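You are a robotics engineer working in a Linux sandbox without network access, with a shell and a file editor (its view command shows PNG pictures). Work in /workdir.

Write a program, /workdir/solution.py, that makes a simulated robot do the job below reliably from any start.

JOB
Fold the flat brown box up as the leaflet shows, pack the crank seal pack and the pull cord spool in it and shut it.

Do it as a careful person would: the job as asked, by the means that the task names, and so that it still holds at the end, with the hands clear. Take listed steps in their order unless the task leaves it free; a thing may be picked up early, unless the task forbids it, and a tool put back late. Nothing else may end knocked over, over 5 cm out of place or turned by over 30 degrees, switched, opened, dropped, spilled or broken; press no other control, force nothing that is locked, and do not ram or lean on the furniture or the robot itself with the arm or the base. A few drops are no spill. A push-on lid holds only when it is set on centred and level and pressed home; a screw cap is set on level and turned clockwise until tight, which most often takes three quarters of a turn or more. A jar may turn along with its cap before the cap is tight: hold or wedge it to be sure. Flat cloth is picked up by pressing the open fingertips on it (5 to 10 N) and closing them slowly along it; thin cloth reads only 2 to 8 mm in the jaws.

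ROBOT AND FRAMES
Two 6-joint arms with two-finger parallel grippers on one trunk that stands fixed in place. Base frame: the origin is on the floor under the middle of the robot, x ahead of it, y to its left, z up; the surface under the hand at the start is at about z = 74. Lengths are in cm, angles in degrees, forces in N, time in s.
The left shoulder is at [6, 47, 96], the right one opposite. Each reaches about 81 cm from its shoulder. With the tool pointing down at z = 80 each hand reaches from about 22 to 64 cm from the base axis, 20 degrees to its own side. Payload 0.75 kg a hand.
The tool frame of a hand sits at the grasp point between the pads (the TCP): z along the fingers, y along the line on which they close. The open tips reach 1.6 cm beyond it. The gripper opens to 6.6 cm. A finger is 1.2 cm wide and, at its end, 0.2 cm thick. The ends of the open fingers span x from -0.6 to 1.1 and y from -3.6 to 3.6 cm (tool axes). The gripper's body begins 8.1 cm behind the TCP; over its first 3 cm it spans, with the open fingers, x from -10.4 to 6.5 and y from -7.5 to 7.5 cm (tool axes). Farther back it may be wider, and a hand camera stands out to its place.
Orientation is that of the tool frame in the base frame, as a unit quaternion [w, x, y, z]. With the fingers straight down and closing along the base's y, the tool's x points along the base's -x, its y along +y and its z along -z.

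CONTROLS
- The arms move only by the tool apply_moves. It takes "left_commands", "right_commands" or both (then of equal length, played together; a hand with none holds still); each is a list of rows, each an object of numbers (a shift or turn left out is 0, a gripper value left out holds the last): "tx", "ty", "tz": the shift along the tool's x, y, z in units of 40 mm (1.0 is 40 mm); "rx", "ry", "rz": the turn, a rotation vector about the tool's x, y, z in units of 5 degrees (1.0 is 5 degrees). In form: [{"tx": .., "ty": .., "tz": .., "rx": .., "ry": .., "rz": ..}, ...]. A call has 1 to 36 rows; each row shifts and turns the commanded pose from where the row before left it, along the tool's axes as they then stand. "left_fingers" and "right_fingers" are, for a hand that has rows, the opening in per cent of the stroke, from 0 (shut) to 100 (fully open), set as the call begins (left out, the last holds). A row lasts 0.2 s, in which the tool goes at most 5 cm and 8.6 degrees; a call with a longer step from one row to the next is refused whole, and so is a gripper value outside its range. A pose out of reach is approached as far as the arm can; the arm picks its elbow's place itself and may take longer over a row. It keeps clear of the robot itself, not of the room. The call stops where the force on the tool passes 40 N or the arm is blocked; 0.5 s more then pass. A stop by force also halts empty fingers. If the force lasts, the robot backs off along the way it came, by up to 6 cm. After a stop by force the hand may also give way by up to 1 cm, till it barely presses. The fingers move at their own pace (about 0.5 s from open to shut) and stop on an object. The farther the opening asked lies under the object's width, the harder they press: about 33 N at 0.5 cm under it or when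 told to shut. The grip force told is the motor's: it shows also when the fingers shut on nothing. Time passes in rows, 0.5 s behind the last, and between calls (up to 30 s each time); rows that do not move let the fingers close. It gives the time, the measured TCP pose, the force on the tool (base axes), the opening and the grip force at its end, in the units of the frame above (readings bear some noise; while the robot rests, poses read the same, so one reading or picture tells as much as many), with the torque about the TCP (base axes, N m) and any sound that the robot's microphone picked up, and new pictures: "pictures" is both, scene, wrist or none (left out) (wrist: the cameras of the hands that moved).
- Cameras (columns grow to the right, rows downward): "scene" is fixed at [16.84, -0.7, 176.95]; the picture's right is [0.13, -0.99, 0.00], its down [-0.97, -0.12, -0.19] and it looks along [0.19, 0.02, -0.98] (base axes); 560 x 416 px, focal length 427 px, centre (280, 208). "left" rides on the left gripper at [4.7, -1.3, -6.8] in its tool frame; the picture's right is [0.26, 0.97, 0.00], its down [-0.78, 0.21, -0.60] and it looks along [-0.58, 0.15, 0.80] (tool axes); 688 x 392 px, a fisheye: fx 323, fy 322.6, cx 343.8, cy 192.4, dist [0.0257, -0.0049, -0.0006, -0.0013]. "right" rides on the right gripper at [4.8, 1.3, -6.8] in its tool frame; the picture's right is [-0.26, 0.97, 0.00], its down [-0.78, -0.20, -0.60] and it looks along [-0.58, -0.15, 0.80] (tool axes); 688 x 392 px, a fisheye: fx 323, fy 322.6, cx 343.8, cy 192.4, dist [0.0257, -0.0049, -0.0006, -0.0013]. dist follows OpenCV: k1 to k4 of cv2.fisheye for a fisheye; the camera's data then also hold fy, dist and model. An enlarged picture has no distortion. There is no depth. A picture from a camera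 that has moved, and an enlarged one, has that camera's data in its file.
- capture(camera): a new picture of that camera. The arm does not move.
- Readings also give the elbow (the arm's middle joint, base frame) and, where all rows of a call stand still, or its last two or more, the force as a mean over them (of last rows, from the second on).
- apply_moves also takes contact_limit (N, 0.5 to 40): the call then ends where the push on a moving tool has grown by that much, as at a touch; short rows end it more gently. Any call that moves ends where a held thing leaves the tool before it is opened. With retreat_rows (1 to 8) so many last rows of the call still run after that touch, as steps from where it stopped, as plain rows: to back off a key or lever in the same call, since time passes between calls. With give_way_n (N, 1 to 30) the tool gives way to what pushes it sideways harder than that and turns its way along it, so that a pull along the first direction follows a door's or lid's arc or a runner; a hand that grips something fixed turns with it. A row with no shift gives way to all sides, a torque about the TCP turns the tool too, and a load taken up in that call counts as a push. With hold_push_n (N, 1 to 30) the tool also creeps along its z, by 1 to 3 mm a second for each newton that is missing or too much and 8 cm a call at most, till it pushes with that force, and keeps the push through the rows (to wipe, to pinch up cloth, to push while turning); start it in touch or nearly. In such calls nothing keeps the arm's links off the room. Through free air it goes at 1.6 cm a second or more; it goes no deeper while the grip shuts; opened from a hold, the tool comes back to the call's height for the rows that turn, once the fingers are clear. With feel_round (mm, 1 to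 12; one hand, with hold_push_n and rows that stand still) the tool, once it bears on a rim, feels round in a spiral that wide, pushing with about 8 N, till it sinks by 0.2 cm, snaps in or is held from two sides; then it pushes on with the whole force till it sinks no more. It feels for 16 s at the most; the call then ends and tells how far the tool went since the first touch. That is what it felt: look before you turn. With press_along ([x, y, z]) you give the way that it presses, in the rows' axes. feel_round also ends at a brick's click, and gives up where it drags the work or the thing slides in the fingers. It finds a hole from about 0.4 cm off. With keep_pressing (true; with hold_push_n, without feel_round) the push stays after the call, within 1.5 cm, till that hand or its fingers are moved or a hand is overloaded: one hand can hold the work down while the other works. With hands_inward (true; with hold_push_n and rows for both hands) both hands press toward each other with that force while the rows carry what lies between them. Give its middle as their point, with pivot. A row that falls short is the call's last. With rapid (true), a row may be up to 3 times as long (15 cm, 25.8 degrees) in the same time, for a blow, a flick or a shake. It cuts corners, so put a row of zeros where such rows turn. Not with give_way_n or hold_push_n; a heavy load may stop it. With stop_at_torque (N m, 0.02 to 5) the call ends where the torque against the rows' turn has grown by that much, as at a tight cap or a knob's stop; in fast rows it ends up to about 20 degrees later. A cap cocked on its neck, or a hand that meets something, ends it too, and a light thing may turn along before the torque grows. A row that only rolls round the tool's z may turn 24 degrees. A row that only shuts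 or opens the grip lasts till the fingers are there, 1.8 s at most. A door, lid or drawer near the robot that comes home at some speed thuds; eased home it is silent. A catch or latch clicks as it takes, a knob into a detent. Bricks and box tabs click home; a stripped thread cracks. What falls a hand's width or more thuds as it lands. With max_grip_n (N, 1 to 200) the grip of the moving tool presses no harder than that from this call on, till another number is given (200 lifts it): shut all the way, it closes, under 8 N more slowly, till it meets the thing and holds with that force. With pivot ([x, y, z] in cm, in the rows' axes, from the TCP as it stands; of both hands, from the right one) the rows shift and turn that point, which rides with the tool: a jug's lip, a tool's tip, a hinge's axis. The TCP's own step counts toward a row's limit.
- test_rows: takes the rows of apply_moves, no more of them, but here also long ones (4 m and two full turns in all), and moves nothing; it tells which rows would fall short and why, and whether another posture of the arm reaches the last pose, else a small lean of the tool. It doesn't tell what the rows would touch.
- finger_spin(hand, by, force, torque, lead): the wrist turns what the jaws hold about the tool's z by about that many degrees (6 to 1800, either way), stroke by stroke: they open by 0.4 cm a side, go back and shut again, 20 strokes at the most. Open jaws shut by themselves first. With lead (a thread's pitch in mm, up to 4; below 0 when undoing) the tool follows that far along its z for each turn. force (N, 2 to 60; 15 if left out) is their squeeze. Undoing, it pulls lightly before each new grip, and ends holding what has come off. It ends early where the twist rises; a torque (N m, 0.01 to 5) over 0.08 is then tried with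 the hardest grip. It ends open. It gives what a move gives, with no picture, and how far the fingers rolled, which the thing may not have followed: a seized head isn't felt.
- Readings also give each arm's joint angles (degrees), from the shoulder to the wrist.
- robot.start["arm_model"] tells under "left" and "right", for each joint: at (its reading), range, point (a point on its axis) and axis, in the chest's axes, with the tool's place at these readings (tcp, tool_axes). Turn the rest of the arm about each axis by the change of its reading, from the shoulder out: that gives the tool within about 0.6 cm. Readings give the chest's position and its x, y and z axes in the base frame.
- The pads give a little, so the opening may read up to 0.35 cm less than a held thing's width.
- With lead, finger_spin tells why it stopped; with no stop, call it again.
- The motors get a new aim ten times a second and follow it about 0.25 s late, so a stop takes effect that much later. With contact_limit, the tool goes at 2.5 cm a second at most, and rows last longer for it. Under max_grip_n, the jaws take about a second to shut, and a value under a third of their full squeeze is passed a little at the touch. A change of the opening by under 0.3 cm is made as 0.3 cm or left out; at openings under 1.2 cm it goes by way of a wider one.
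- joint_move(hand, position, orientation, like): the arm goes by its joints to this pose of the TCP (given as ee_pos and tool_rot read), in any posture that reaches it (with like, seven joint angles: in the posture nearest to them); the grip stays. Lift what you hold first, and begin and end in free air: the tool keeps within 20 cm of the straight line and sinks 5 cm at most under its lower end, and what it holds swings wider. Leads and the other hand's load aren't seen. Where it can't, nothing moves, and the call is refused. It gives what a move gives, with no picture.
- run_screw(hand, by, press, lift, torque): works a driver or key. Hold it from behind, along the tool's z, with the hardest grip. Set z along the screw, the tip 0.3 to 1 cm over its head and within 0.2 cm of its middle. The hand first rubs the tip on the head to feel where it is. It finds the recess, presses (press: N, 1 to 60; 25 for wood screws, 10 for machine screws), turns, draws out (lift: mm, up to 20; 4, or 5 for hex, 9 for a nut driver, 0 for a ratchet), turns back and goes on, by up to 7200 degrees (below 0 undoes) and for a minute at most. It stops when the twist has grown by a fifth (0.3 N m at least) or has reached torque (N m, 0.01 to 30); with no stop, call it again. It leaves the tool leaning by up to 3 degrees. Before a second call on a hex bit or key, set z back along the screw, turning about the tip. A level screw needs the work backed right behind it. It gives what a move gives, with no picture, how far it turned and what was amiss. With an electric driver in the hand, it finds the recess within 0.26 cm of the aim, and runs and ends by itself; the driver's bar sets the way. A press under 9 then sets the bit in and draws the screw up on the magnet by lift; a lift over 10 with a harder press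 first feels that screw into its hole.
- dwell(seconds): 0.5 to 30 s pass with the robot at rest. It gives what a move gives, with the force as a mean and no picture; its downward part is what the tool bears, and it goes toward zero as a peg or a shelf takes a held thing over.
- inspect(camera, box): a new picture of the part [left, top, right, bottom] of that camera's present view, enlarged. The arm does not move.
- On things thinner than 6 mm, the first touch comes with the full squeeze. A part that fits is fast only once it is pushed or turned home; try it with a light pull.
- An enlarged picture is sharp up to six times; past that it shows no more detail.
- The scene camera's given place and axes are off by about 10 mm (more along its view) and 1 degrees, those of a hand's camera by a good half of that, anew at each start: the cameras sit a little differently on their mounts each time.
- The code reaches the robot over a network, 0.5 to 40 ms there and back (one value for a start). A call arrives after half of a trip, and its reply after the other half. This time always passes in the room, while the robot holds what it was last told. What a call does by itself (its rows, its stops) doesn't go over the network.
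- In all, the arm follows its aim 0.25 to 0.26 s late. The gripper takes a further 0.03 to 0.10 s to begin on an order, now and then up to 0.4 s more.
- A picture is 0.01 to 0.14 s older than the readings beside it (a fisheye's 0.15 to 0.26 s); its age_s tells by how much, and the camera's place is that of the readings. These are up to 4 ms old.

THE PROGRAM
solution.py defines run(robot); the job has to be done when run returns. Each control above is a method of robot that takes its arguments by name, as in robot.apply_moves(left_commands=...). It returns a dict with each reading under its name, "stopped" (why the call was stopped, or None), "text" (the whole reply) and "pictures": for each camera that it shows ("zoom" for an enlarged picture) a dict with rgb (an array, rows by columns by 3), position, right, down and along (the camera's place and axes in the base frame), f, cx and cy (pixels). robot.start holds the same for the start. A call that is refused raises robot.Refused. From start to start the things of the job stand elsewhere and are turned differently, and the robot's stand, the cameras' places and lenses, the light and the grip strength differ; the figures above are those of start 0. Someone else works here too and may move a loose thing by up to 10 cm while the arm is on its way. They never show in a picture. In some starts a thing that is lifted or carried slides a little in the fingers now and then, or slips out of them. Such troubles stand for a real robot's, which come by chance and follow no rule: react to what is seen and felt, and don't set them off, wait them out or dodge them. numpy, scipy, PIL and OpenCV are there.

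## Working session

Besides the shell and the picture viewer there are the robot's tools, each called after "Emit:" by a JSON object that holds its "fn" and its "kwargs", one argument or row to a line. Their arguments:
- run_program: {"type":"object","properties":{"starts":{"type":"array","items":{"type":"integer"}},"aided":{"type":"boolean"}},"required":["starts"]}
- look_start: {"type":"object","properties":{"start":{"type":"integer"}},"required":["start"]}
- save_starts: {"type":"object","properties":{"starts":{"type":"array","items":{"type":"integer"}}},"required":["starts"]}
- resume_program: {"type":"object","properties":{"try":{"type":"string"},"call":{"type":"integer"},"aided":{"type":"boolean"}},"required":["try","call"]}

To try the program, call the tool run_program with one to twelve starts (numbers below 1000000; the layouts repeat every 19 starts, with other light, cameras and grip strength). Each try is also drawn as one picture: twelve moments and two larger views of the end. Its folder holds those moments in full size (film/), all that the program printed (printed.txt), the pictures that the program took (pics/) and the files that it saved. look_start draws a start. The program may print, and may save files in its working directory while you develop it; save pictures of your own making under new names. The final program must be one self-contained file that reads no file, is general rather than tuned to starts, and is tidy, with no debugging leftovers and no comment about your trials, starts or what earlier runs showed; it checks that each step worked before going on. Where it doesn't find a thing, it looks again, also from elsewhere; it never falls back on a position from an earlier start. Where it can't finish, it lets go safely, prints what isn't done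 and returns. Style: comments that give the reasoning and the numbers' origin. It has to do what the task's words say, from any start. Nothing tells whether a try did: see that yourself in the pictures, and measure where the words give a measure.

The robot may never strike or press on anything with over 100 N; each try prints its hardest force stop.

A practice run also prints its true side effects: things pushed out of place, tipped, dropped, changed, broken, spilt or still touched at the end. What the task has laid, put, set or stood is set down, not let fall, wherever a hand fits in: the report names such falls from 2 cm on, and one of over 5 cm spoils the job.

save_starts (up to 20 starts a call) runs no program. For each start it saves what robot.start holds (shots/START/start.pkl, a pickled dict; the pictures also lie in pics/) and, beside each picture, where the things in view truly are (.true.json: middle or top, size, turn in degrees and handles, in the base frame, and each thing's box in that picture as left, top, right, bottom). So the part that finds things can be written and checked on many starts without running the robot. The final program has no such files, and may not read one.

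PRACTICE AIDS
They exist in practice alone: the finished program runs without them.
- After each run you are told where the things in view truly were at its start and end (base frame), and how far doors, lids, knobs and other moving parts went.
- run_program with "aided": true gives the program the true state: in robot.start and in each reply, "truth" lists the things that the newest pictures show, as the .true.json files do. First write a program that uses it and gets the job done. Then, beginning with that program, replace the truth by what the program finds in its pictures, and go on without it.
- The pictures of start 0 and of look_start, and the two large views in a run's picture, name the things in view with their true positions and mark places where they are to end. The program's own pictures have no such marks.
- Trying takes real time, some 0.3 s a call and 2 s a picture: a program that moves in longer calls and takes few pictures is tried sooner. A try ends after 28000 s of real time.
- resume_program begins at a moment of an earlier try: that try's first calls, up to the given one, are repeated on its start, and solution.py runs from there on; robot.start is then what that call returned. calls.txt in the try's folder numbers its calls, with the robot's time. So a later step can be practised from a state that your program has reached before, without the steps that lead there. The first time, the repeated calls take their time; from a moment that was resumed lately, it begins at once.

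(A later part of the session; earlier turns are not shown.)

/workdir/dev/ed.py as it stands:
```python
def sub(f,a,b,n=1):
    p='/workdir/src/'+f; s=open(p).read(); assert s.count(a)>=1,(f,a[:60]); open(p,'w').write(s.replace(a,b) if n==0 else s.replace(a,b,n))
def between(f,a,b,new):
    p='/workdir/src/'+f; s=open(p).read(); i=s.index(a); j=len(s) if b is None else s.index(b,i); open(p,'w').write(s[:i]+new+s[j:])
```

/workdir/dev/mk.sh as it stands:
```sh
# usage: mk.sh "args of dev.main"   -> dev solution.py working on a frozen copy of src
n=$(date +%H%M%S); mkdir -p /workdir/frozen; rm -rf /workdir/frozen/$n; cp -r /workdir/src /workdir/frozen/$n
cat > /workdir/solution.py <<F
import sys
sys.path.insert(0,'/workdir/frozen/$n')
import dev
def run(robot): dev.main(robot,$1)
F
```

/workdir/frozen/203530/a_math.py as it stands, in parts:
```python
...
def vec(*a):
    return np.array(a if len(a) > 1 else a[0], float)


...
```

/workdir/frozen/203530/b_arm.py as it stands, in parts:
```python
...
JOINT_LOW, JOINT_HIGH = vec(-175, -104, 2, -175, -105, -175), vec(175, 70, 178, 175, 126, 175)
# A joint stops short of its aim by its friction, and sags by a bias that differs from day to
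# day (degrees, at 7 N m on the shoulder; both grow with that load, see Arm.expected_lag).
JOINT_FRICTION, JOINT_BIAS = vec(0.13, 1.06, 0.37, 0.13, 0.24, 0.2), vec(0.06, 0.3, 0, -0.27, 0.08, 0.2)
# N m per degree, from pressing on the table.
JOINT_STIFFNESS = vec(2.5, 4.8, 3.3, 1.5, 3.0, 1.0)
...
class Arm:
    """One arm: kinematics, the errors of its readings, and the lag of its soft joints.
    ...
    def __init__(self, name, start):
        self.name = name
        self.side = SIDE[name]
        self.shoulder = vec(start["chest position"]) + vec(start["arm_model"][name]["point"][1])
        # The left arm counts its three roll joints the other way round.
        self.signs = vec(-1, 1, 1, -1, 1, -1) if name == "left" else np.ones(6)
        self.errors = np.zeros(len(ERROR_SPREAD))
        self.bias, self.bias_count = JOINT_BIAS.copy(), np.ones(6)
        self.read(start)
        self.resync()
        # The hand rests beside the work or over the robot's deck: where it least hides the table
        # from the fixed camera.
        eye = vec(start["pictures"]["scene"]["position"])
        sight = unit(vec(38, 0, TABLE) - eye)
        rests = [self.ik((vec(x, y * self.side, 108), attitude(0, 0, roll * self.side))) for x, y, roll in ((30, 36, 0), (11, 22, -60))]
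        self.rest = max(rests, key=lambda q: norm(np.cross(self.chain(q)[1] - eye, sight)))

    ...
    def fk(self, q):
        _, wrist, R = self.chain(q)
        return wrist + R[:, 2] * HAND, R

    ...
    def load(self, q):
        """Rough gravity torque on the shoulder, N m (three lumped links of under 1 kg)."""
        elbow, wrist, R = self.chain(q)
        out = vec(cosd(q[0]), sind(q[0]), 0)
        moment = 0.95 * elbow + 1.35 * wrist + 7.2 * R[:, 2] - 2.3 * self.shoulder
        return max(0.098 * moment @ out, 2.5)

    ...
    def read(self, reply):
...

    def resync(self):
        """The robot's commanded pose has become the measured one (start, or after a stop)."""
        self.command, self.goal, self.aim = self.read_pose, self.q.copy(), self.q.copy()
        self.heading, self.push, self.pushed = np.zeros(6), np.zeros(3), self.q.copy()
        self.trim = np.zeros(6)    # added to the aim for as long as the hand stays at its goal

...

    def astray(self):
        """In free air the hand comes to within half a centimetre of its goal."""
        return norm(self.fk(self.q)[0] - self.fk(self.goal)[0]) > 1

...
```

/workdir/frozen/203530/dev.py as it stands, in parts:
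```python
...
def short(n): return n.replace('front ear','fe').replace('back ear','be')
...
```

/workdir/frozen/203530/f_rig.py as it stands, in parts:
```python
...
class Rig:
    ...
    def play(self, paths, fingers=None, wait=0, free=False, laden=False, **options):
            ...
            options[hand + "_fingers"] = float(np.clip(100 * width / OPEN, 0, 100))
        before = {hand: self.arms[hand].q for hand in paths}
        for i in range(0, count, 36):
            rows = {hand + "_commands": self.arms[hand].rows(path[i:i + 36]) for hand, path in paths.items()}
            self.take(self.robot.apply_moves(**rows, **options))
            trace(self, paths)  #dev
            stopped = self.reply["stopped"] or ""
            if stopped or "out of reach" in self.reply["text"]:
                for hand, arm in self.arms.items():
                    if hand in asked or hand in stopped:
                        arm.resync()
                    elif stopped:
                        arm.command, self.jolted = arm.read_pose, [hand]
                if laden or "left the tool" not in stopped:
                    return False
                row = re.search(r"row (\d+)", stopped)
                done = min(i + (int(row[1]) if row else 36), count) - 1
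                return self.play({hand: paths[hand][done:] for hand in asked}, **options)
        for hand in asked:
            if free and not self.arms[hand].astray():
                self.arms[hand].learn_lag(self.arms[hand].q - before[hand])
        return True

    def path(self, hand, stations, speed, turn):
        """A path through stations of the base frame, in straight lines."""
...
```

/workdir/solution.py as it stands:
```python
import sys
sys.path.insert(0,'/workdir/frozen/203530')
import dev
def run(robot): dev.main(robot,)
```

```bash
cd /workdir; cat src/k_move.py; grep -v "^#" runs/064_start59/log.txt | grep -A40 "^STEP lift the far side" | grep "PLAN\|SLIDE\|STEP\|RESULT\|TROUB" | cut -c1-150
```

```text
from j_eyes import *  #dev


# ---------------------------------------------------------------- sliding and carrying

def glide(*places):
    """Places along straight lines through the given ones, about 0.7 cm or 2 degrees apart."""
    legs = [np.linspace(a, b, int(apart(a, b) / 0.7) + 2)[1:] for a, b in zip(places, places[1:])]
    return np.vstack([places[0], *legs])


class Porter:
    """Slides the box and carries the two things."""

    def __init__(self, rig, eyes, planner):
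        self.rig, self.eyes, self.planner = rig, eyes, planner
        self.scene, self.room = rig.scene, rig.room

    def handles(self):
        """Acts that take hold of the box so as to slide it, the best first."""
        angles, handles = self.scene.angles, []
        for lean, s, hand, flip in itertools.product((0, 22), (1, -1), HANDS, (1, -1)):
            if angles["side" + mark(s)] > 80:
                act = grip_side(hand, angles, s, lean, flip)
                balls = act.balls(hand)
                gaps = card_gaps(balls[:, :3], angles)
                if all((gap - balls[:, 3]).min() > 0.5 for panel, gap in gaps.items() if panel != "side" + mark(s)):
                    handles.append(act)
        if max(angles["front"], angles["top"], angles["back"], angles["flap"]) < 5:
            # A fingertip holds flat card better than the table does, but it takes two hands to turn it.
            pairs = [together(hold("left", (0, v), (lean, -25, 0), 11), hold("right", (0, v - 26), (lean, 25, 0), 11))
                     for lean in (0, 20) for v in (15, 23, 8)]
            singles = [hold(hand, (0, v), (lean * cosd(turn), -lean * own * sind(turn), -own * turn), 14, OPEN)
                       for v, lean, (hand, own), turn in itertools.product((2, 17), (10, 30), SIDE.items(), (45, 0, 90))]
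            for act in pairs + singles:
                balls = np.vstack([act.balls(hand) for hand in act.starts])
                gaps = card_gaps(balls[:, :3], angles)
                if all((gaps[panel] - balls[:, 3]).min() > 0.5 for panel in ("side+", "side-") if angles[panel] > 5):
                    handles.append(act)
        return handles

    def choose_slide(self, target):
        """The handle and the way that get nearest to the target, and the things that lie in that way."""
        place, options = self.scene.place.copy(), []
        middle = (place + target) / 2
        corners = ([], [(*place[:2], target[2])], [(*target[:2], place[2])], [(*middle[:2], place[2]), (*middle[:2], target[2])])
        handles = self.handles()
        for corner in corners:
            way = glide(place, *map(vec, corner), target)
            # What is tight already where the box lies may stay so, but must not get tighter.
            card, card_loose = (m - np.minimum(m[..., :1] - 0.1, 0) for m in self.planner.card_margins(self.scene.angles, way))
            for number, act in enumerate(handles):
                margins, loose = self.planner.act_margins(act, way)
                pressing = act.last[act.hand][1].any()
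                slipping = (pressing and len(act.starts) == 1) & (np.abs(way[:, 2] - place[2]) > 1)
                count = np.r_[(np.minimum(margins, card) < 0) | slipping, True].argmax()
                if count > 1:
                    blocking = [name for name, m in zip(self.room.things, np.minimum(loose, card_loose)) if m[:count].min() < 0]
                    cost = (0.4 * apart(way[count - 1], target) + 0.3 * strain(margins[:count].min()) + 0.005 * count
                            + PARKING_COST * len(blocking) + 0.01 * number + 0.3 * pressing)
                    options.append((cost, act, way[:count], blocking))
        return min(options, key=lambda option: option[0])[1:] if options else (None, [place], [])

    def slide(self, target, later):
        """Slide the box toward a target; False if it can't be brought nearer. `later` are the places after that."""
        rig = self.rig
        act, way, blocking = self.choose_slide(target)
        log("SLIDE", self.scene.place, "->", target, way[-1], len(way), act and [(h, l[0][0].round()) for h, l in act.last.items()], blocking)  #dev
        if apart(way[-1], target) > max(apart(way[0], target) - 2, 0.1):
            return False
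        if blocking:
            return self.park(blocking[0], [*way[::4], *later])
        rig.let_go()
        if len(act.starts) == 1:
            rig.retire(OTHER[act.hand])
        rig.approach(act, way[0])
        if not self.eyes.look(*act.starts):
            return True
        way += np.linspace(1, 0, len(way))[:, None] * (self.scene.place - way[0])
        rig.perform(act, way[0])
        stations = {hand: self.dragged(hand, last, way) for hand, last in act.last.items()}
        arrived = rig.move(5, stations, laden=True)
        self.scene.unsettle(1, 3, way[-1] if arrived else None)
        if not arrived:
            raise Trouble("sliding the box was stopped")
        rig.move(1, {hand: [(path[-1][0], np.zeros(3))] for hand, path in stations.items()},
                 fingers={hand: opening for hand, (_, opening) in act.starts.items()}, wait=2)
        rig.move(1.5, {hand: in_room(way[-1], start) for hand, (start, _) in act.starts.items()})
        self.eyes.look(*act.starts)
        return True

    def dragged(self, hand, last, way):
        """The stations of a hand that has taken hold of the box, for its places along a way."""
        poses, force = [in_room(place, last)[0][0] for place in way], norm(last[1])
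        # The joints' friction adds some 6 N to the reading; anything beyond that is real, and is taken off.
        down = force - np.clip(self.rig.arms[hand].force[2] - force - 6, 0, force)
        # The table's friction is about 0.28 of the press.
        return [(pose, 0.28 * force * unit(pose[0] - before[0] + 1e-6) - down * UP) for before, pose in zip(poses, poses[1:])]

    def choose_carry(self, name, goals):
        """The hand, its tilt and the stations that take a thing to one of the goals (x, y, yaw, cost)."""
        start, options = self.room.things[name], []
        grips = start[2] + vec(0, 180) if name == PACK else np.arange(0, 360, 30)
        firsts = np.array([(*start[:2], yaw) for yaw in grips])
        lasts = np.vstack([goals, goals + (0, 0, 180, 0)])
        turns = (lasts[:, 2] - firsts[:, 2:] + 180) % 360 - 180
        for hand, tilt in itertools.product(HANDS, (0, 15, -15, 30, -30)):
            act = pick_up(hand, tilt, 0)
            margins = np.minimum(self.planner.act_margins(act, firsts)[0][:, None], self.planner.act_margins(act, lasts[:, :3])[0])
            costs = lasts[:, 3] + strain(margins) + 0.003 * np.abs(turns) + 0.01 * abs(tilt)
            options += [(costs[i, j], act, tilt, np.linspace(firsts[i], (*lasts[j, :2], firsts[i, 2] + turns[i, j]), 26))
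                        for i, j in zip(*np.nonzero(costs < np.inf))]
        card = placed(self.scene.place[None], np.vstack(folded(COVERS, self.scene.angles)))[0]
        standing = np.vstack([card[card[:, 2] > TABLE + 1.5], (999, 0, 0)])
        for _, act, tilt, way in sorted(options, key=lambda option: option[0])[:300]:
            arm = self.rig.arms[act.hand]
            heights = np.interp(cdist(way[:, :2], standing[:, :2]).min(1), (8, 14), (CARRY_HIGH, CARRY_LOW))
            stations = [in_room(place, above_thing(tilt, z))[0] for place, z in zip(way, heights)]
            ends = [in_room(way[i], above_thing(tilt, z))[0] for i in (0, -1) for z in (1.3, CARRY_HIGH)]
            angles = [arm.ik(pose) - arm.errors[:6] for pose, _ in ends + stations[::3]]
            if self.planner.act_margins(act, way)[0].min() >= 0 and self.rig.clearance(act.hand, angles, OPEN, name).min() > 0.4:
                return act.hand, tilt, way, stations
        return None

    def carry(self, name, goals):
        """Take a thing to one of the goals and look where it has come to lie; False if no hand can."""
        rig, eyes = self.rig, self.eyes
        rig.let_go()
        searched = False
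        for _ in range(5):
            choice = self.choose_carry(name, goals)
            if choice is None:
                return False
            hand, tilt, way, stations = choice
            log("CARRY", name, hand, tilt, way[0], way[-1])  #dev
            planned = self.room.things[name]
            take = pick_up(hand, tilt, eyes.floor(way[0]))
            rig.retire(OTHER[hand])
            rig.approach(take, way[0])
            # Someone may have moved it meanwhile.
            seen = eyes.spot(name, rig.views("scene", hand))
            if seen is None and not searched:
                eyes.find(name)
                searched = True
                continue
            self.room.things[name] = planned if seen is None else seen
            if apart(self.room.things[name], planned, 8) < 1.2:
                break
        else:
            raise Trouble(f"the {name} does not stay where it is seen")
        start = way[0] + self.room.things[name] - planned
        rig.perform(take, start)
        try:
            box = self.scene.place.copy()
            if not rig.move(2, {hand: stations}, laden=True):
                raise Trouble(f"carrying the {name} was stopped ({rig.reply['stopped']})")
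            if eyes.recognise(rig.views("scene")) and apart(self.scene.place, box) > 1:
                raise Trouble("the box has been moved")
            self.put_down(name, hand, tilt, way[-1])
        except Trouble as trouble:
            print("Trouble:", trouble)
            log("TROUBLE", trouble)  #dev
            if ONE_THING[0] < rig.arms[hand].opening < ONE_THING[1]:
                # It is still in the hand, so it goes back to where it lay.
                p, R = rig.arms[hand].true_pose()
                above = vec(p[0], p[1], TABLE + CARRY_HIGH + 1.6), R
                rig.move(1.5, {hand: [(above, np.zeros(3)), *in_room(start, above_thing(tilt, CARRY_HIGH))]})
                self.put_down(name, hand, tilt, start)
            else:
                rig.back_off(hand, OPEN)
        eyes.find(name, *rig.views("scene", hand))
        return True

    def put_down(self, name, hand, tilt, place):
        self.room.things[name] = place
        self.rig.perform(set_down(hand, tilt, self.eyes.floor(place)), place)

    def park(self, name, places):
        """Set a thing down where the blank leaves it alone at these places and between them; False if it can't be."""
        size = np.linalg.norm(CORNERS[name][:, :2], axis=1).max()
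        spots = grid(np.arange(24, 60, 2.5), np.arange(-46, 10, 2.5), [TABLE])
        free = [-outside_by(self.room.table, spots) - 1.5, self.room.leaflet_gaps(spots) - 3,
                *(thing_gaps(*thing, spots) - 3 for thing in self.room.things.items() if thing[0] != name)]
        spots = spots[(np.min(free, 0) > size) & (cdist(spots[:, :2], self.room.things[name][None, :2])[:, 0] > 4)]
        flat = np.vstack(COVERS)[::2]
        now, later = (cdist(spots, placed(some, flat).reshape(-1, 3)).min(1) - size
                      for some in (self.scene.place[None], glide(self.scene.place, *places)[::5]))
        # Fingers work up to 5 cm outside the blank's edge. The right hand has to fetch the thing
        # again, and points straight down with ease to about 52 cm from its shoulder.
        way, stretch = cdist(spots[:, :2], (self.room.things[name][:2], self.rig.arms["right"].shoulder[:2])).T
        costs = 0.4 * np.maximum(5 - later, 0) + 0.02 * way + 0.06 * np.maximum(stretch - 52, 0)
        best = [i for i in np.argsort(costs) if now[i] > 1 and stretch[i] < 62][:40]
        self.planner.parked.append(name)
        return bool(best) and self.carry(name, np.array([(*spots[i, :2], turn, costs[i]) for i in best for turn in (0, 60, 120)]))
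STEP lift the far side call 50 t127 cpu35 {}
PLAN 5.94 [36.5 14.   7.5] ('crank seal pack',) [inf inf inf inf inf inf inf inf inf inf inf inf inf inf inf inf]
PLAN 4.03 [36.5 14.   7.5] () [inf inf inf inf inf inf inf inf inf inf inf inf inf inf inf inf]
SLIDE [44.27 25.7  21.55] -> [36.5 14.   7.5] [40.39 19.85 21.55] 12 [('left', array([0., 2., 2.]))] []
PLAN 3.93 [36.5 14.   7.5] () [inf inf inf inf inf inf inf inf inf inf inf inf inf inf inf inf]
SLIDE [41.51 21.42 20.28] -> [36.5 14.   7.5] [41.17 20.92 19.42] 2 [('left', array([0., 2., 2.]))] []
PLAN 3.94 [35. 14. 15.] () [inf inf inf inf inf inf inf inf inf inf inf inf inf inf inf inf]
SLIDE [41.51 21.42 20.28] -> [35. 14. 15.] [38.25 17.71 20.28] 9 [('left', array([0., 2., 2.]))] []
PLAN 3.86 [35. 14. 15.] () [ inf 0.55  inf  inf  inf 0.63  inf  inf  inf 0.71  inf  inf  inf 0.79  inf  inf]
SLIDE [39.15 18.76 19.01] -> [35. 14. 15.] [38.32 17.8  18.21] 3 [('left', array([0., 2., 2.]))] []
PLAN 3.89 [33.5 14.  22.5] () [ inf 0.55  inf  inf  inf 0.63  inf  inf  inf 0.71  inf  inf  inf 0.79  inf  inf]
SLIDE [39.15 18.76 19.01] -> [33.5 14.  22.5] [33.5  14.   19.01] 12 [('left', array([0., 2., 2.]))] []
PLAN 3.79 [33.5 14.  22.5] () [inf inf inf inf inf inf inf inf inf inf inf inf inf inf inf inf]
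SLIDE [34.93 15.08 16.31] -> [33.5 14.  22.5] [33.5 14.  22.5] 5 [('left', array([ 0., 16.,  2.])), ('right', array([  0., -12.,   2.]))] []
PLAN 3.75 [33.5 14.  22.5] () [inf inf inf inf inf inf inf inf inf inf inf inf inf inf inf inf]
SLIDE [33.93 13.98 20.08] -> [33.5 14.  22.5] [33.5 14.  22.5] 3 [('left', array([ 0., 16.,  2.])), ('right', array([  0., -12.,   2.]))] []
PLAN 2.74 [33.59 13.96 21.4 ] () [0.   0.02  inf  inf 0.08 0.1   inf  inf 0.16 0.18  inf  inf 0.24 0.26  inf  inf]
RESULT lift the far side True 13.9
PLAN 2.74 [33.35 14.11 22.51] () [0.   0.02  inf  inf 0.08 0.1   inf  inf 0.16 0.18  inf  inf 0.24 0.26  inf  inf]
RESULT lift the far side True 32.2
```

```bash
cd /workdir; cp -r src /tmp/src_064; python3 - <<'E'
import sys; sys.path.insert(0,'dev')
from ed import *
sub('b_arm.py','''# A joint stops short of its aim by its friction, and sags by a bias that differs from day to
# day (degrees, at 7 N m on the shoulder; both grow with that load, see Arm.expected_lag).
JOINT_FRICTION, JOINT_BIAS = vec(0.13, 1.06, 0.37, 0.13, 0.24, 0.2), vec(0.06, 0.3, 0, -0.27, 0.08, 0.2)
''','''# A joint stops short of its aim by its friction (degrees, at 7 N m on the shoulder), and it sags.
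# Where the robot takes the measured pose as its command, it makes up for all but REST_SAG of that.
JOINT_FRICTION, REST_SAG = vec(0.13, 1.06, 0.37, 0.13, 0.24, 0.2), vec(0, 0.28, 0.15, 0, 0.05, 0)
''')
sub('b_arm.py','''        self.bias, self.bias_count = JOINT_BIAS.copy(), np.ones(6)
        self.read(start)
        self.resync()
''','''        self.read(start)
        self.reset_command()
        self.relax()
''')
between('b_arm.py','    def resync(self):','    def astray(self):','''    def reset_command(self):
        """The robot's commanded pose has become the measured one (at the start, and at a stop)."""
        self.command, self.aim, self.pushed, self.heading = self.read_pose, self.q, self.q, np.zeros(6)
        self.bias, self.bias_count = REST_SAG - 0.155 * self.extra_load(self.q), np.ones(6)

    def guess_command(self):
        """A row has fallen short. The command is then known only by where the joints have come to rest."""
        self.aim, self.pushed, self.bias_count = self.q - self.expected_lag(self.q), self.q, np.zeros(6)
        self.command = self.fk(self.aim)

    def relax(self):
        """Give up pushing, and stay where the hand has got to."""
        self.goal, self.push = self.q.copy(), np.zeros(3)
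        self.trim = np.zeros(6)    # added to the aim for as long as the hand stays at its goal

    def extra_load(self, q):
        return vec(0, self.load(q) - 7, 0, 0, 0, 0)

    def expected_lag(self, q):
        """Where the joints come to rest against their aim, in free air; sag and friction grow with the load."""
        extra = self.extra_load(q)
        return self.bias + 0.155 * extra - self.heading * (JOINT_FRICTION + 0.08 * extra)

''')
sub('f_rig.py','''                for hand, arm in self.arms.items():
                    if hand in asked or hand in stopped:
                        arm.resync()
                    elif stopped:
                        arm.command, self.jolted = arm.read_pose, [hand]
''','''                for hand, arm in self.arms.items():
                    if stopped:
                        arm.reset_command()
                    elif f"{hand} hand out of reach" in self.reply["text"]:
                        arm.guess_command()
                    if hand in asked or f"({hand} hand)" in stopped:
                        arm.relax()
                    elif stopped:
                        self.jolted = [hand]
''')
E
grep -n "relax\|\.trim" src/*.py; grep -ho "stopped in row [0-9]* ([a-z ]*): [a-z ]*" runs/06*/log.txt runs/05*/log.txt | sed 's/row [0-9]*/row N/' | sort | uniq -c;  grep -h "stopped" runs/06*/log.txt runs/05*/log.txt | grep -v "stopped in row\|TROUBLE" | cut -c1-250 | head
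```

```text
src/b_arm.py:48:        self.relax()
src/b_arm.py:143:    def relax(self):
src/b_arm.py:146:        self.trim = np.zeros(6)    # added to the aim for as long as the hand stays at its goal
src/b_arm.py:180:            self.trim = self.trim * (q is self.goal)
src/b_arm.py:181:            self.goal, self.push, self.pushed, self.aim = q, push, pushed, pushed - self.expected_lag(q) + self.trim
src/f_rig.py:96:                        arm.relax()
src/f_rig.py:142:                arm.trim = arm.trim + arm.yielding(arm.q, excess)
src/f_rig.py:148:        Besides the options of `play`, a leg may have `relax` (stop pushing first), `landing` (what
src/f_rig.py:161:            if options.pop("relax", False):
src/f_rig.py:162:                arm.relax()
src/f_rig.py:178:        arm.relax()
src/f_rig.py:301:            arm.relax()
src/g_acts.py:250:    return act.then(1, relax=True, wait=3).then(1, opening=3, wait=3, max_grip_n=200).then(1.5, astride(9))
      2 stopped in row N (left hand): the arm was blocked
      3 stopped in row N (left hand): the force on the tool changed by as much as was asked
     23 stopped in row N (left hand): the force on the tool passed its limit at 
     73 stopped in row N (left hand): the held thing left the tool
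      4 stopped in row N (right hand): the arm was blocked
      5 stopped in row N (right hand): the force on the tool changed by as much as was asked
     52 stopped in row N (right hand): the force on the tool passed its limit at 
     44 stopped in row N (right hand): the held thing left the tool
```

```bash
cd /workdir; for n in 57 63 31 67 72; do grep -m1 "^STEP roll" runs/064_start$n/log.txt | cut -c1-60; done; sh dev/mk.sh "[('064_start57',276),('064_start63',393)],steps=1"
```

```text
STEP roll the front wall over the ears call 276 t490 cpu69 {
STEP roll the front wall over the ears call 393 t634 cpu84 {
STEP roll the front wall over the ears call 305 t549 cpu90 {
STEP roll the front wall over the ears call 278 t505 cpu69 {
STEP roll the front wall over the ears call 300 t529 cpu70 {
```

Emit:
{"fn": "resume_program", "kwargs": {
  "try": "064_start57",
  "call": 276,
  "aided": true
}}

```text
start 57: the program ran to its end; ended at 545 s after 39 calls; force stops 0; side effects: pb is still touched; picture: runs/066_start57/film.png
truly, at the start (base frame, cm): flat brown box middle [31.1, 10.9, 74.1], turned -3.0 degrees; crank seal pack middle [32.3, -23.6, 74.9], turned -144.0 degrees; flat brown box inside top [31.1, 11.1, 74.3], turned -3.0 degrees; pull cord spool middle [52.4, -24.4, 75.0], turned -159.0 degrees; flat brown box right side middle [42.7, 10.3, 74.1], turned to -0.0 degrees (shut 90.0, open 0.0); flat brown box front wall middle [30.6, 0.3, 74.1], turned to -0.0 degrees (shut 90.0, open 0.0); flat brown box right front ear middle [42.1, 0.0, 74.1], turned to -0.0 degrees (shut 90.0, open 0.0); flat brown box wall top middle [30.4, -2.9, 74.1], turned to -0.0 degrees (shut 90.0, open 0.0); flat brown box back wall middle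 [31.7, 21.5, 74.1], turned to -0.0 degrees (shut 90.0, open 0.0); flat brown box inner wall middle [30.2, -6.1, 74.1], turned to -0.0 degrees (shut 90.0, open 0.0); flat brown box right back ear middle [43.2, 20.5, 74.1], turned to 0.0 degrees (shut 90.0, open 0.0); flat brown box left side middle [19.6, 11.5, 74.1], turned to -0.0 degrees (shut 90.0, open 0.0); flat brown box left front ear middle [19.0, 1.2, 74.1], turned to -0.0 degrees (shut 90.0, open 0.0); flat brown box left back ear middle [20.1, 21.7, 74.1], turned to 0.0 degrees (shut 90.0, open 0.0); flat brown box lid middle [32.2, 31.5, 74.1], turned to 0.0 degrees (shut 90.0, open 0.0); flat brown box right lid wing middle [42.6, 31.3, 74.1], turned to 0.0 degrees (shut 90.0, open 0.0)
truly, at the end (base frame, cm): flat brown box middle [38.2, 8.1, 74.1], turned -8.0 degrees; crank seal pack middle [32.3, -23.6, 74.9], turned -144.0 degrees; flat brown box inside top [38.2, 8.3, 74.3], turned -8.0 degrees; pull cord spool middle [52.4, -24.4, 75.0], turned -159.0 degrees; flat brown box wall top middle [37.2, 0.9, 80.0], turned to 80.6 degrees (shut 90.0, open 0.0); flat brown box back wall middle [39.6, 18.6, 74.2], turned to 0.2 degrees (shut 90.0, open 0.0); flat brown box right back ear middle [44.8, 14.7, 77.0], turned to 87.8 degrees (shut 90.0, open 0.0); flat brown box left back ear middle [33.5, 16.2, 77.0], turned to 88.5 degrees (shut 90.0, open 0.0); flat brown box inner wall middle [37.2, 1.2, 77.2], turned to 98.6 degrees (shut 90.0, open 0.0); flat brown box front wall middle [37.1, 0.5, 77.1], turned to 89.6 degrees (shut 90.0, open 0.0); flat brown box right front ear middle [42.8, 0.1, 77.0], turned to 89.6 degrees (shut 90.0, open 0.0); flat brown box left front ear middle [31.5, 1.6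, 77.0], turned to 89.6 degrees (shut 90.0, open 0.0); flat brown box right side middle [46.7, 7.0, 77.1], turned to 90.1 degrees (shut 90.0, open 0.0); flat brown box left side middle [29.6, 9.3, 77.1], turned to 90.1 degrees (shut 90.0, open 0.0); flat brown box lid middle [41.0, 28.6, 74.2], turned to -0.2 degrees (shut 90.0, open 0.0); flat brown box right lid wing middle [51.3, 27.5, 74.2], turned to 0.2 degrees (shut 90.0, open 0.0)
truly, parts that move: flat brown box right side turns from 90 (shut) to 0 (open) degrees: -0 at the start, -0 to 157 on the way, 90.1 at the end; flat brown box front wall turns from 90 (shut) to 0 (open) degrees: -0 at the start, -0.3 to 90.5 on the way, 89.6 at the end; flat brown box right front ear turns from 90 (shut) to 0 (open) degrees: -0 at the start, -64.6 to 155.1 on the way, 89.6 at the end; flat brown box wall top turns from 90 (shut) to 0 (open) degrees: -0 at the start, -0.6 to 97.3 on the way, 80.6 at the end; flat brown box back wall turns from 90 (shut) to 0 (open) degrees: -0 at the start, -1.9 to 0.3 on the way, 0.2 at the end; flat brown box inner wall turns from 90 (shut) to 0 (open) degrees: -0 at the start, -0 to 110.2 on the way, 98.6 at the end; flat brown box right back ear turns from 90 (shut) to 0 (open) degrees: 0 at the start, -64.5 to 153.7 on the way, 87.8 at the end; flat brown box left side turns from 90 (shut) to 0 (open) degrees: -0 at the start, -0 to 155.3 on the way, 90.1 at the end
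```

Emit:
{"fn": "resume_program", "kwargs": {
  "try": "064_start63",
  "call": 393,
  "aided": true
}}

```text
start 63: the program ran to its end; ended at 688 s after 41 calls; force stops 0; side effects: pb is still touched; picture: runs/067_start63/film.png
truly, at the start (base frame, cm): flat brown box middle [28.7, 2.8, 74.1], turned -16.0 degrees; crank seal pack middle [52.1, -11.7, 74.9], turned 59.0 degrees; flat brown box inside top [28.7, 2.9, 74.3], turned -16.0 degrees; pull cord spool middle [45.9, -24.3, 75.0], turned 31.0 degrees; flat brown box right front ear middle [36.9, -10.3, 74.1], turned to -0.0 degrees (shut 90.0, open 0.0); flat brown box inner wall middle [23.9, -13.6, 74.1], turned to -0.0 degrees (shut 90.0, open 0.0); flat brown box back wall middle [31.6, 12.9, 74.1], turned to -0.0 degrees (shut 90.0, open 0.0); flat brown box wall top middle [24.8, -10.5, 74.1], turned to -0.0 degrees (shut 90.0, open 0.0); flat brown box right back ear middle [42.6, 9.4, 74.1], turned to 0.0 degrees (shut 90.0, open 0.0); flat brown box front wall middle [25.7, -7.4, 74.1], turned to -0.0 degrees (shut 90.0, open 0.0); flat brown box right side middle [39.8, -0.5, 74.1], turned to -0.0 degrees (shut 90.0, open 0.0); flat brown box lid middle [34.5, 22.6, 74.1], turned to 0.0 degrees (shut 90.0, open 0.0); flat brown box right lid wing middle [44.5, 20.0, 74.1], turned to 0.0 degrees (shut 90.0, open 0.0); flat brown box left back ear middle [20.5, 15.8, 74.1], turned to 0.0 degrees (shut 90.0, open 0.0); flat brown box left side middle [17.6, 6.0, 74.1], turned to -0.0 degrees (shut 90.0, open 0.0); flat brown box left lid wing middle [24.6, 25.8, 74.1], turned to 0.0 degrees (shut 90.0, open 0.0)
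truly, at the end (base frame, cm): flat brown box middle [37.0, 5.9, 74.1], turned 7.0 degrees; crank seal pack middle [52.1, -11.7, 74.9], turned 59.0 degrees; flat brown box inside top [36.9, 6.1, 74.3], turned 7.0 degrees; pull cord spool middle [45.9, -24.3, 75.0], turned 31.0 degrees; flat brown box wall top middle [37.8, -1.4, 80.0], turned to 80.2 degrees (shut 90.0, open 0.0); flat brown box back wall middle [35.7, 16.4, 74.1], turned to 0.2 degrees (shut 90.0, open 0.0); flat brown box right back ear middle [41.8, 14.0, 77.0], turned to 87.7 degrees (shut 90.0, open 0.0); flat brown box left back ear middle [30.4, 12.6, 77.0], turned to 88.4 degrees (shut 90.0, open 0.0); flat brown box inner wall middle [37.8, -1.0, 77.2], turned to 99.0 degrees (shut 90.0, open 0.0); flat brown box front wall middle [37.9, -1.7, 77.1], turned to 89.6 degrees (shut 90.0, open 0.0); flat brown box right front ear middle [43.5, -0.7, 77.0], turned to 89.6 degrees (shut 90.0, open 0.0); flat brown box left front ear middle [32.1, -2.0, 77.1], turned to 89.6 degrees (shut 90.0, open 0.0); flat brown box right side middle [45.5, 6.9, 77.1], turned to 90.0 degrees (shut 90.0, open 0.0); flat brown box left side middle [28.4, 4.9, 77.1], turned to 89.9 degrees (shut 90.0, open 0.0); flat brown box lid middle [34.5, 26.4, 74.2], turned to -0.2 degrees (shut 90.0, open 0.0); flat brown box right lid wing middle [44.8, 28.0, 74.2], turned to 0.2 degrees (shut 90.0, open 0.0)
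truly, parts that move: flat brown box right front ear turns from 90 (shut) to 0 (open) degrees: -0 at the start, -59.5 to 153.3 on the way, 89.6 at the end; flat brown box inner wall turns from 90 (shut) to 0 (open) degrees: -0 at the start, -0 to 110 on the way, 99 at the end; flat brown box back wall turns from 90 (shut) to 0 (open) degrees: -0 at the start, -1 to 1.1 on the way, 0.2 at the end; flat brown box wall top turns from 90 (shut) to 0 (open) degrees: -0 at the start, -0.6 to 97.4 on the way, 80.2 at the end; flat brown box right back ear turns from 90 (shut) to 0 (open) degrees: 0 at the start, -59.5 to 153 on the way, 87.7 at the end; flat brown box front wall turns from 90 (shut) to 0 (open) degrees: -0 at the start, -0.5 to 90.5 on the way, 89.6 at the end; flat brown box right side turns from 90 (shut) to 0 (open) degrees: -0 at the start, -0 to 155.4 on the way, 90 at the end; flat brown box lid turns from 90 (shut) to 0 (open) degrees: 0 at the start, -0.4 to 0.1 on the way, -0.2 at the end
```

```bash
cd /workdir; for r in 066_start57 067_start63; do grep -A14 "o4.8" runs/$r/log.txt | cut -c1-210; grep "RESULT\|TROUBLE" runs/$r/log.txt; done; ls runs | tail -3; cat solution.py
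```

```text
#299 t526 n3 R[ 0.   -5.71  3.32] e[ 0.06 -0.11  0.21] F[-3 -5  5] o4.8 inner=25
#300 t528 n3 R[ 0.   -6.2   2.54] e[0.09 0.03 0.47] F[-3 -5  0] o3.7 inner=43 stopped in row 3 (right hand): the held thing left the tool; the commanded pose is now the measured one
#301 t529 n1 L[0.01 4.55 0.3 ] e[0.18 0.32 0.04] F[ 1  0 16] o0.0 R[ 0.   -6.2   2.54] e[ 0.07 -0.13  0.15] F[-4 -9  4] o3.7 inner=47
#302 t529 n1 L[0.01 4.55 0.3 ] e[0.18 0.31 0.01] F[ 1 -1 18] o0.0
#303 t530 n3 R[ 0.   -6.79  2.08] e[0.04 0.05 0.19] F[-4 -5  4] o2.6 inner=62
#304 t534 n13 R[ 0.   -7.33  2.7 ] e[ 0.05  0.06 -0.2 ] F[ 3  9 -9] o0.8 front=90 top=70 inner=110
#305 t535 n4 R[ 0.   -7.33  2.7 ] e[-0.02 -0.01 -0.26] F[ 5 13 -8] o0.9
#306 t536 n3 R[ 0.   -7.33  2.5 ] e[-0.01  0.01 -0.1 ] F[ 3  8 15] o0.9 top=72 inner=108
#307 t538 n3 R[ 0.   -7.33  2.3 ] e[-0.02 -0.    0.02] F[-3 -4 14] o0.9 top=81 inner=100 heard: click, click
#308 t539 n3 R[ 0.   -7.33  2.1 ] e[-0.02 -0.02  0.17] F[ 1  3 19] o0.9
#309 t540 n2 R[ 0.   -7.33  1.8 ] e[-0.01 -0.    0.45] F[ 1  4 21] o0.9
#310 t541 n3 R[-0.01 -7.33  2.25] e[ 0.01  0.01 -0.05] F[-2 -2 -7] o0.9
#311 t542 n3 R[-0.01 -7.33  2.25] e[0.03 0.06 0.04] F[ 0  0 -2] o3.0
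#312 t544 n5 R[ 0.   -7.33  9.  ] e[ 0.01 -0.16 -0.13] F[ 0  0 -3] o3.0
SEEN #315 S+R s0 fit247 mis0.0 [37.86  7.97 -7.99] d[-0.34 -0.13  0.01] cpu11
RESULT roll the front wall over the ears True 2
#415 t667 n3 R[-0.   -5.71  3.32] e[0.01 0.01 0.12] F[-8 -7  4] o4.8 fe+=91 inner=42 top=80
#416 t668 n3 R[-0.   -6.2   2.54] e[0.31 0.1  0.31] F[-8 -8  3] o3.7 fe+=90 top=96 front=88 side+=90
#417 t670 n3 R[-0.   -6.79  2.08] e[0.39 0.31 0.57] F[-5 -6  0] o2.6 inner=55 top=97 front=90 stopped in row 3 (right hand): the held thing left the tool; the commanded pose is now the measured one
#418 t670 n1 L[0.12 4.44 0.3 ] e[-0.06  0.03  0.08] F[-2  0 15] o0.0 R[-0.   -6.79  2.08] e[0.06 0.02 0.02] F[ 8 11  7] o2.6 inner=62
#419 t671 n1 L[0.12 4.44 0.3 ] e[-0.07  0.03  0.05] F[-1  0 22] o0.0
#420 t675 n14 R[-0.   -7.33  2.7 ] e[-0.01 -0.01 -0.18] F[  1   1 -10] o0.8 inner=110 top=70
#421 t675 n1 L[0.12 4.44 0.3 ] e[-0.1 -0.   0.1] F[-3  2 20] o0.0 back=1
#422 t677 n4 R[-0.   -7.33  2.7 ] e[-0.03 -0.02 -0.15] F[ 9  9 -8] o0.8
#423 t678 n3 R[-0.   -7.33  2.5 ] e[-0.02 -0.04 -0.2 ] F[ 3  4 12] o0.9 inner=106 top=74
#424 t678 n1 L[0.12 4.44 0.3 ] e[-0.07  0.03  0.02] F[-1 -3 21] o0.0
#425 t680 n3 R[-0.   -7.33  2.3 ] e[-0.03 -0.08 -0.06] F[ 2  2 16] o0.9 inner=103 top=77
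#426 t681 n3 R[-0.   -7.33  2.1 ] e[-0.   -0.09  0.  ] F[ 2  1 18] o0.9 inner=100 top=80 heard: click, click
#427 t682 n2 R[-0.   -7.33  1.8 ] e[-0.01 -0.08  0.05] F[ 4  4 18] o0.9
#428 t683 n3 R[-0.01 -7.41  1.85] e[ 0.    0.01 -0.02] F[ 2  4 -6] o0.9
#429 t684 n1 L[0.12 4.44 0.3 ] e[-0.06  0.02  0.03] F[-5  2 22] o0.0
RESULT roll the front wall over the ears True 2
065_start63
066_start57
067_start63
import sys
sys.path.insert(0,'/workdir/frozen/214509')
import dev
def run(robot): dev.main(robot,[('064_start57',276),('064_start63',393)],steps=1)
```

```bash
cd /workdir; cat src/head.txt dev/build.py src/h_steps.py src/j_eyes.py
```

```text
"""Fold the flat box as its leaflet shows, pack the seal pack and the spool, and shut the lid."""
"""concatenate src into the final one-file program"""
import glob,re,sys
parts=[]
for f in sorted(glob.glob('/workdir/src/[a-z]_*.py')):
    parts.append(''.join(l for l in open(f) if not l.rstrip().endswith('#dev')).strip('\n'))
text=open('/workdir/src/head.txt').read()+'\n\n\n'.join(parts)+'\n'
open(sys.argv[1] if len(sys.argv)>1 else '/workdir/solution.py','w').write(text); print(len(text.splitlines()),'lines')
from g_acts import *  #dev


# ---------------------------------------------------------------- the leaflet's steps

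class Step:
    """One step of the job.

    ways(angles) lists the ways to do it, the best first, as (hold or None, act). `result` has
    the angles that it should leave, first those of the creases that it works on (`worked` of
    them), which are then measured to `within` degrees. gain(angles) is how far the step has
    got; it is repeated till that reaches `wanted`, and after `tries` goes `least` will do.
    """

    def __init__(self, name, ways, result, wanted, least=None, gain=None, worked=1, within=2.5, tries=4):
        self.name, self.ways, self.result, self.within, self.tries = name, ways, result, within, tries
        self.title = "pack the " + name if name in CORNERS else name
        self.creases = list(result)[:worked]
        self.gain = gain or (lambda angles: angles[self.creases[0]])
        self.wanted, self.least = wanted, wanted if least is None else least


def side_steps(s):
    side, name = "side" + mark(s), "the far side" if s > 0 else "the near side"

    def ways(stroke):
        return lambda angles: [
            (hold(OTHER[hand], (-3.5 * s, -3 * own), leans, 21 - 2 * s), stroke(hand, side_swing(hand, s, lean, roll), angles[side]))
            for lean in (18, 33) for roll in (-90, 90) for hand, own in SIDE.items()
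            for leans in ((3 + 7 * s, 32 * own, 0), (15, 48 * own, 90 * own))]

    # Under 86 degrees, the ears stand in the way of the front wall's roll.
    return [Step("lift " + name, ways(lift_side), {side: 32}, 25, within=4, tries=12),
            Step("fold up " + name, ways(fold_side), {side: 89, "front ear" + mark(s): -30, "back ear" + mark(s): -30},
                 86, 83, within=1, tries=3)]


def ear_step(s, t):
    def ways(angles):
        holds = {"left": [hold("left", (0, 15), (0, -25, 0), 15), hold("left", (-3 * s, 22), (10, -35, 0), 15)],
                 "right": [hold("right", (0, -15), (0, 25, 0), 15), hold("right", (-4 * s, -18), (10, 40, 90), 15)]}
        acts = [fold_ear(hand, angles, s, t, flip) for hand in HANDS for flip in (1, -1)]
        return [(holds[OTHER[act.hand]][i], act) for i in (0, 1) for act in acts]

    # Once in, an ear is card against card to the cameras: they only show that it is no longer out.
    ear = ("back ear" if t > 0 else "front ear") + mark(s)
    return Step(f"fold in the {'far' if s > 0 else 'near'} {ear[:-1]}", ways, {ear: 87, "side" + mark(s): 88.5}, 70, within=None)


def edge_height(panel, v):
    return lambda angles: on_panel(angles, panel, 0, v)[2] - CARD / 2


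# Once the tabs are in their slots, they hold the front wall, the front ears and the sides so.
LOCKED = {"front": 89.6, "top": 81, "inner": 98.5, "front ear+": 89.6, "front ear-": 89.6, "side+": 89.3, "side-": 89.3}


def front_steps():
    held = hold("left", (0, 4.5), (0, -40, 0), 20)
    height = edge_height("inner", -19.77)

    def lift(angles):
        # The inner wall bends at its two top creases, 6.2 cm from its edge.
        return [(held, pry("right", Swing(attitude(0, 14, 0), (0, -13.57), (0, -1)), 6.2, height(angles), 50, 12))]

    def stand(angles):
        return [(held, raise_wall("right", Swing(attitude(0, 40, 0), (0, -HALF_V), (0, -1)), 12.12, 9.5, 2.5))]

    return [Step("lift the front wall's edge", lift, {"top": 13, "inner": 3}, 1.0, gain=height, within=4, tries=7),
            Step("stand the front wall up", stand, {"front": 45, "top": 13, "inner": 3}, 33, within=4),
            Step("roll the front wall over the ears", lambda angles: [(held, roll_front(angles))],
                 LOCKED, 2, 1, gain=lambda facts: facts["clicks"], worked=3, within=None)]


def back_steps():
    holds = [hold("right", (0, v), leans, 22) for v, leans in ((-1, (0, 15, 0)), (1, (15, 20, 0)))]
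    height = edge_height("flap", 32.67)

    def lift(angles):
        # Unguarded, the whole lid would rise and spring back, unless the edge were pushed with some 20 N.
        swings = [Swing(attitude(0, -10, roll), (0, 27.17), (0, 1), guard=True) for roll in (0, 180)]
        acts = [pry("left", swing, 5.5, height(angles), 46, 14) for swing in swings]
        return [(held, act) for act in acts for held in holds]

    def stand(angles):
        acts = [raise_wall("left", Swing(attitude(0, -35, roll), (0, HALF_V), (0, 1)), 25.02, 21.5, 1) for roll in (0, 180)]
        return [(held, act) for act in acts for held in holds]

    return [Step("lift the lid's edge", lift, {"flap": 16}, 1.0, gain=height, within=4, tries=7),
            Step("stand the back wall up", stand, {"back": 36, "flap": 17, "lid": 0}, 24, within=1.5)]


def lid_holds(v, force):
    return [hold("right", (0, v), (0, lean, roll), force, OPEN) for lean in (22, 31) for roll in (90, -90)]


def wing_steps(s):
    wing, name = "wing" + mark(s), "the far wing" if s > 0 else "the near wing"

    def ways(stroke, tilts):
        return lambda angles: [(held, act) for act in [stroke(angles, s, tilt, -1) for tilt in tilts] for held in lid_holds(1, 26)]

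    return [Step("turn up " + name, ways(turn_wing, (30, 20) if s > 0 else (15, 25)), {wing: 65}, 52, within=4),
            Step("fold in " + name, ways(pinch_wing, (14, 22)), {wing: 94.5, "back": 32}, 89.5, 86.5, within=1.5)]


def flap_step():
    def ways(angles):
        return [(held, act) for act in [turn_flap(angles, tilt, -1) for tilt in (25, 12, 35)] for held in lid_holds(-1.5, 22)]
    return Step("fold in the lid's flap", ways, {"flap": 57}, 45, within=3)


# Where the things go (u, v, turn): clear of each other, the fingers, the wings and the flap.
SPOTS_IN_BOX = {PACK: (-2.2, 0.4, 90), SPOOL: (3.9, 0.2, 0)}


def pack_step(name):
    u, v, turn = SPOTS_IN_BOX[name]
    acts = [set_down("right", tilt, CARD, (u, v, turn + flip)) for tilt in (0, 15, -15) for flip in (0, 180)]
    return Step(name, lambda angles: [(None, act) for act in acts], {}, 0, tries=6)


def shut_step():
    return Step("shut the lid", lambda angles: [(None, shut_lid(angles, 48, roll)) for roll in (90, -90)],
                {"lid": 91, "back": 89, "flap": 86}, 175, 172, gain=lambda angles: angles["lid"] + angles["back"],
                worked=2, within=2, tries=3)


def all_steps():
    return [*side_steps(1), *side_steps(-1), *(ear_step(s, t) for t in (-1, 1) for s in (1, -1)),
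            *front_steps(), *back_steps(), *wing_steps(1), *wing_steps(-1), flap_step(),
            pack_step(PACK), pack_step(SPOOL), shut_step()]
from i_plan import *  #dev


# ---------------------------------------------------------------- looking

# Points to look at when searching the table; each picture takes in some 25 cm round its point.
SEARCH_POINTS = ((36, 10), (34, -18), (50, -15), (34, 32), (48, 12), (34, -38))


class Eyes:
    """Keeps track of the box and the two things, and looks from elsewhere when they don't show."""

    def __init__(self, rig):
        self.rig, self.scene, self.room = rig, rig.scene, rig.room
        self.first = dict(rig.latest)

    def tour(self, *points):
        """Views of the table: by the fixed camera with the hands aside, then by the hands' cameras."""
        self.rig.clear_away()
        yield self.rig.views("scene")
        for x, y in (*points, *SEARCH_POINTS):
            hand = "left" if y > 8 else "right"
            self.rig.retire(OTHER[hand])
            if self.go_to_view((hand, q) for q in self.rig.viewpoints(hand, vec(x, y, TABLE), 32)):
                yield self.rig.views("scene", hand)

    def go_to_view(self, options):
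        """Take the first of some viewpoints (hand, motor angles) to which there is a way; returns its hand."""
        for hand, q in itertools.islice(options, 4):
            with contextlib.suppress(Trouble):
                self.rig.travel(hand, q)
                return hand

    def survey(self):
        """Find everything, and measure the arms' errors on the flat blank."""
        rig, room, shots = self.rig, self.room, []
        unmounted = [hand for hand in HANDS if not self.scene.learn_mount(self.first[hand])]
        room.leaflet = find_leaflet(rig.shots([self.first["scene"]]))
        for views in self.tour():
            shots += rig.shots(views)
            room.table, place = find_table(shots), find_blank(shots)
            if room.table and place is not None:
                self.scene.state[PLACE] = place
                if self.recognise(views, WIDE_REACHES):
                    break
        else:
            raise Trouble("the flat box is nowhere to be seen")
        seen = views + [view for hand in HANDS for view in self.calibrate(hand, hand in unmounted)]
        rig.clear_away()
        seen += rig.views("scene")
        room.table = find_table(rig.shots(seen))
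        leaflet = find_leaflet(rig.shots(seen[-1:]))
        room.leaflet = room.leaflet if leaflet is None else leaflet
        for name in CORNERS:
            self.find(name, seen[-1])

    def calibrate(self, hand, unmounted):
        """Five pictures of the blank, each from where it tells most, bring a hand's error under 2 mm."""
        self.rig.retire(OTHER[hand])
        targets = placed(self.scene.place[None], vec((0, -12, 0), (0, 3, 0), (0, 20, 0)))[0]
        options, good = self.promises([hand], targets), []
        for _ in range(8):
            known = np.linalg.inv(self.scene.cov)
            options.sort(key=lambda option: -np.linalg.slogdet(known + option[1])[1])
            if self.go_to_view(where for where, _ in options):
                views = self.rig.views(hand)
                unmounted = unmounted and not self.scene.learn_mount(views[0])
                good += views * self.recognise(views, WIDE_REACHES)
            options = options[1:]
            if len(good) == 5:
                break
        if len(good) < 3:
            raise Trouble(f"the {hand} hand's camera does not make out the box")
        return good

    def promises(self, hands, targets):
        """Viewpoints (hand, motor angles) on these targets, each with the information that it should give."""
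        found, state = [], self.scene.state
        for hand, target in itertools.product(hands, targets):
            for q in self.rig.viewpoints(hand, target):
                view = copy.copy(self.first[hand])
                view.q, picture = q, view.picture
                outline = silhouette(picture, view.box_pose(state), self.scene.angles)
                # Only what stands out against the table counts, and not what the black fingers hide.
                behind = picture.on_plane(outline[2], TABLE, view.world_pose(state))
                clear = ((outside_by(self.room.table, behind) < 0) & (self.room.leaflet_gaps(behind) > 0)
                         & (picture.sample(picture.light, outline[2]) > 110))
                found.append(((hand, q), self.scene.evidence(view, state, [part[clear] for part in outline], 0.5)[0]))
        return found

    def recognise(self, views, reaches=REACHES):
        """Bring the box's place and creases up to date; False if these pictures don't show it."""
        scene, known = self.scene, self.scene.cov.copy()
        arms = {hand: arm_balls(arm, arm.q, arm.opening) for hand, arm in self.rig.arms.items()}
        backdrops = [self.room.backdrop(*shot, np.vstack([balls for hand, balls in arms.items() if hand != view.camera]))
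                     for view, shot in zip(views, self.rig.shots(views))]
        # The box is sought as expected, then as moved by someone, at last with other creases too.
        for surprise in range(3):
            if surprise == 1:
                scene.unsettle(8, 25)
            if surprise == 2:
                scene.loosen(15, CREASES)
            state, cov, fitting = scene.fit(views, reaches, scene.search(views, backdrops, surprise > 0))
            misfit = scene.misfit(views, backdrops, state)
            dev_seen(self, views, state, cov, surprise, fitting, misfit)  #dev
            if fitting >= 25 and misfit < 20:
                scene.adopt(state)
                scene.cov = cov
                return True
        scene.cov = known
        return False

    def look(self, *hands):
        """Look at the box with the fixed camera and these hands'; True if all is where it was thought to be."""
        before, things = self.scene.place.copy(), dict(self.room.things)
        self.scene.unsettle(0.35, 1)
        views = self.rig.views("scene", *hands)
        if not self.recognise(views):
            if not any(self.recognise(views) for views in self.tour(before[:2])):
                raise Trouble("the box cannot be made out")
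            return False
        for name, old in things.items():
            new = self.spot(name, views[:1])
            # Things are moved by up to 10 cm; a likeness farther off is something else.
            if new is not None and apart(new, old, 10) > 1.5 and norm(new[:2] - old[:2]) < 12:
                self.room.things[name] = new
        if apart(self.scene.place, before) > 1.3:
            self.rig.let_go()
            return False
        return all(self.room.things[name] is old for name, old in things.items())

    def confirm(self, expected):
        """With the hands at work: Trouble if a crease is seen to be over 20 degrees short (crease: angle, spread)."""
        for crease, (angle, spread) in expected.items():
            self.scene.expect(crease, angle, spread)
        self.scene.unsettle(0.6, 1.5)
        self.recognise(self.rig.views("scene", *HANDS))
        for crease, (angle, _) in expected.items():
            if self.scene.angles[crease] < angle - 20:
                raise Trouble(f"the {crease} has not gone where it should")

    def measure(self, creases, within):
        """Look at creases from up to three better viewpoints, till they are known to within so many degrees."""
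        for _ in range(3):
            worst = max(creases, key=self.scene.doubt)
            if self.scene.doubt(worst) <= within:
                return
            self.rig.clear_away()
            target = placed(self.scene.place[None], panel_middle(self.scene.angles, worst)[None])[0]
            known, i = np.linalg.inv(self.scene.cov), INDEX[worst]
            options = sorted(self.promises(HANDS, target), key=lambda option: np.linalg.inv(known + option[1])[i, i])
            hand = self.go_to_view(where for where, _ in options)
            if hand:
                self.recognise(self.rig.views("scene", hand))

    def floor(self, place):
        """How far over the table a thing lies at this place: it may be on card."""
        p, R = on_table(self.scene.place)
        gaps = card_gaps((vec(*place[:2], TABLE + CARD)[None] - p) @ R, self.scene.angles)
        return CARD if min(gaps.values()) < 0.2 else 0.0

    def spot(self, name, views):
        """Where these views show a thing, with its turn taken as near as can be to the last; or None."""
        old = self.room.things.get(name)
        found = find_thing(name, self.rig.shots(views), self.room.table, 0 if old is None else self.floor(old), old)
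        dev_spotted(self, name, views, found)  #dev
        if found and found[1] > 0.45:
            place = found[0]
            if old is not None:
                place[2] = old[2] + (name == PACK) * ((place[2] - old[2] + 90) % 180 - 90)
            return place

    def find(self, name, *views):
        """Find a thing in these views, else all over the table."""
        points = [place[:2] for place in (self.room.things.get(name), self.scene.place) if place is not None]
        for attempt in itertools.chain([views] if views else [], self.tour(*points)):
            place = self.spot(name, attempt)
            if place is not None:
                self.room.things[name] = place
                return
        raise Trouble(f"the {name} is nowhere to be seen")
```

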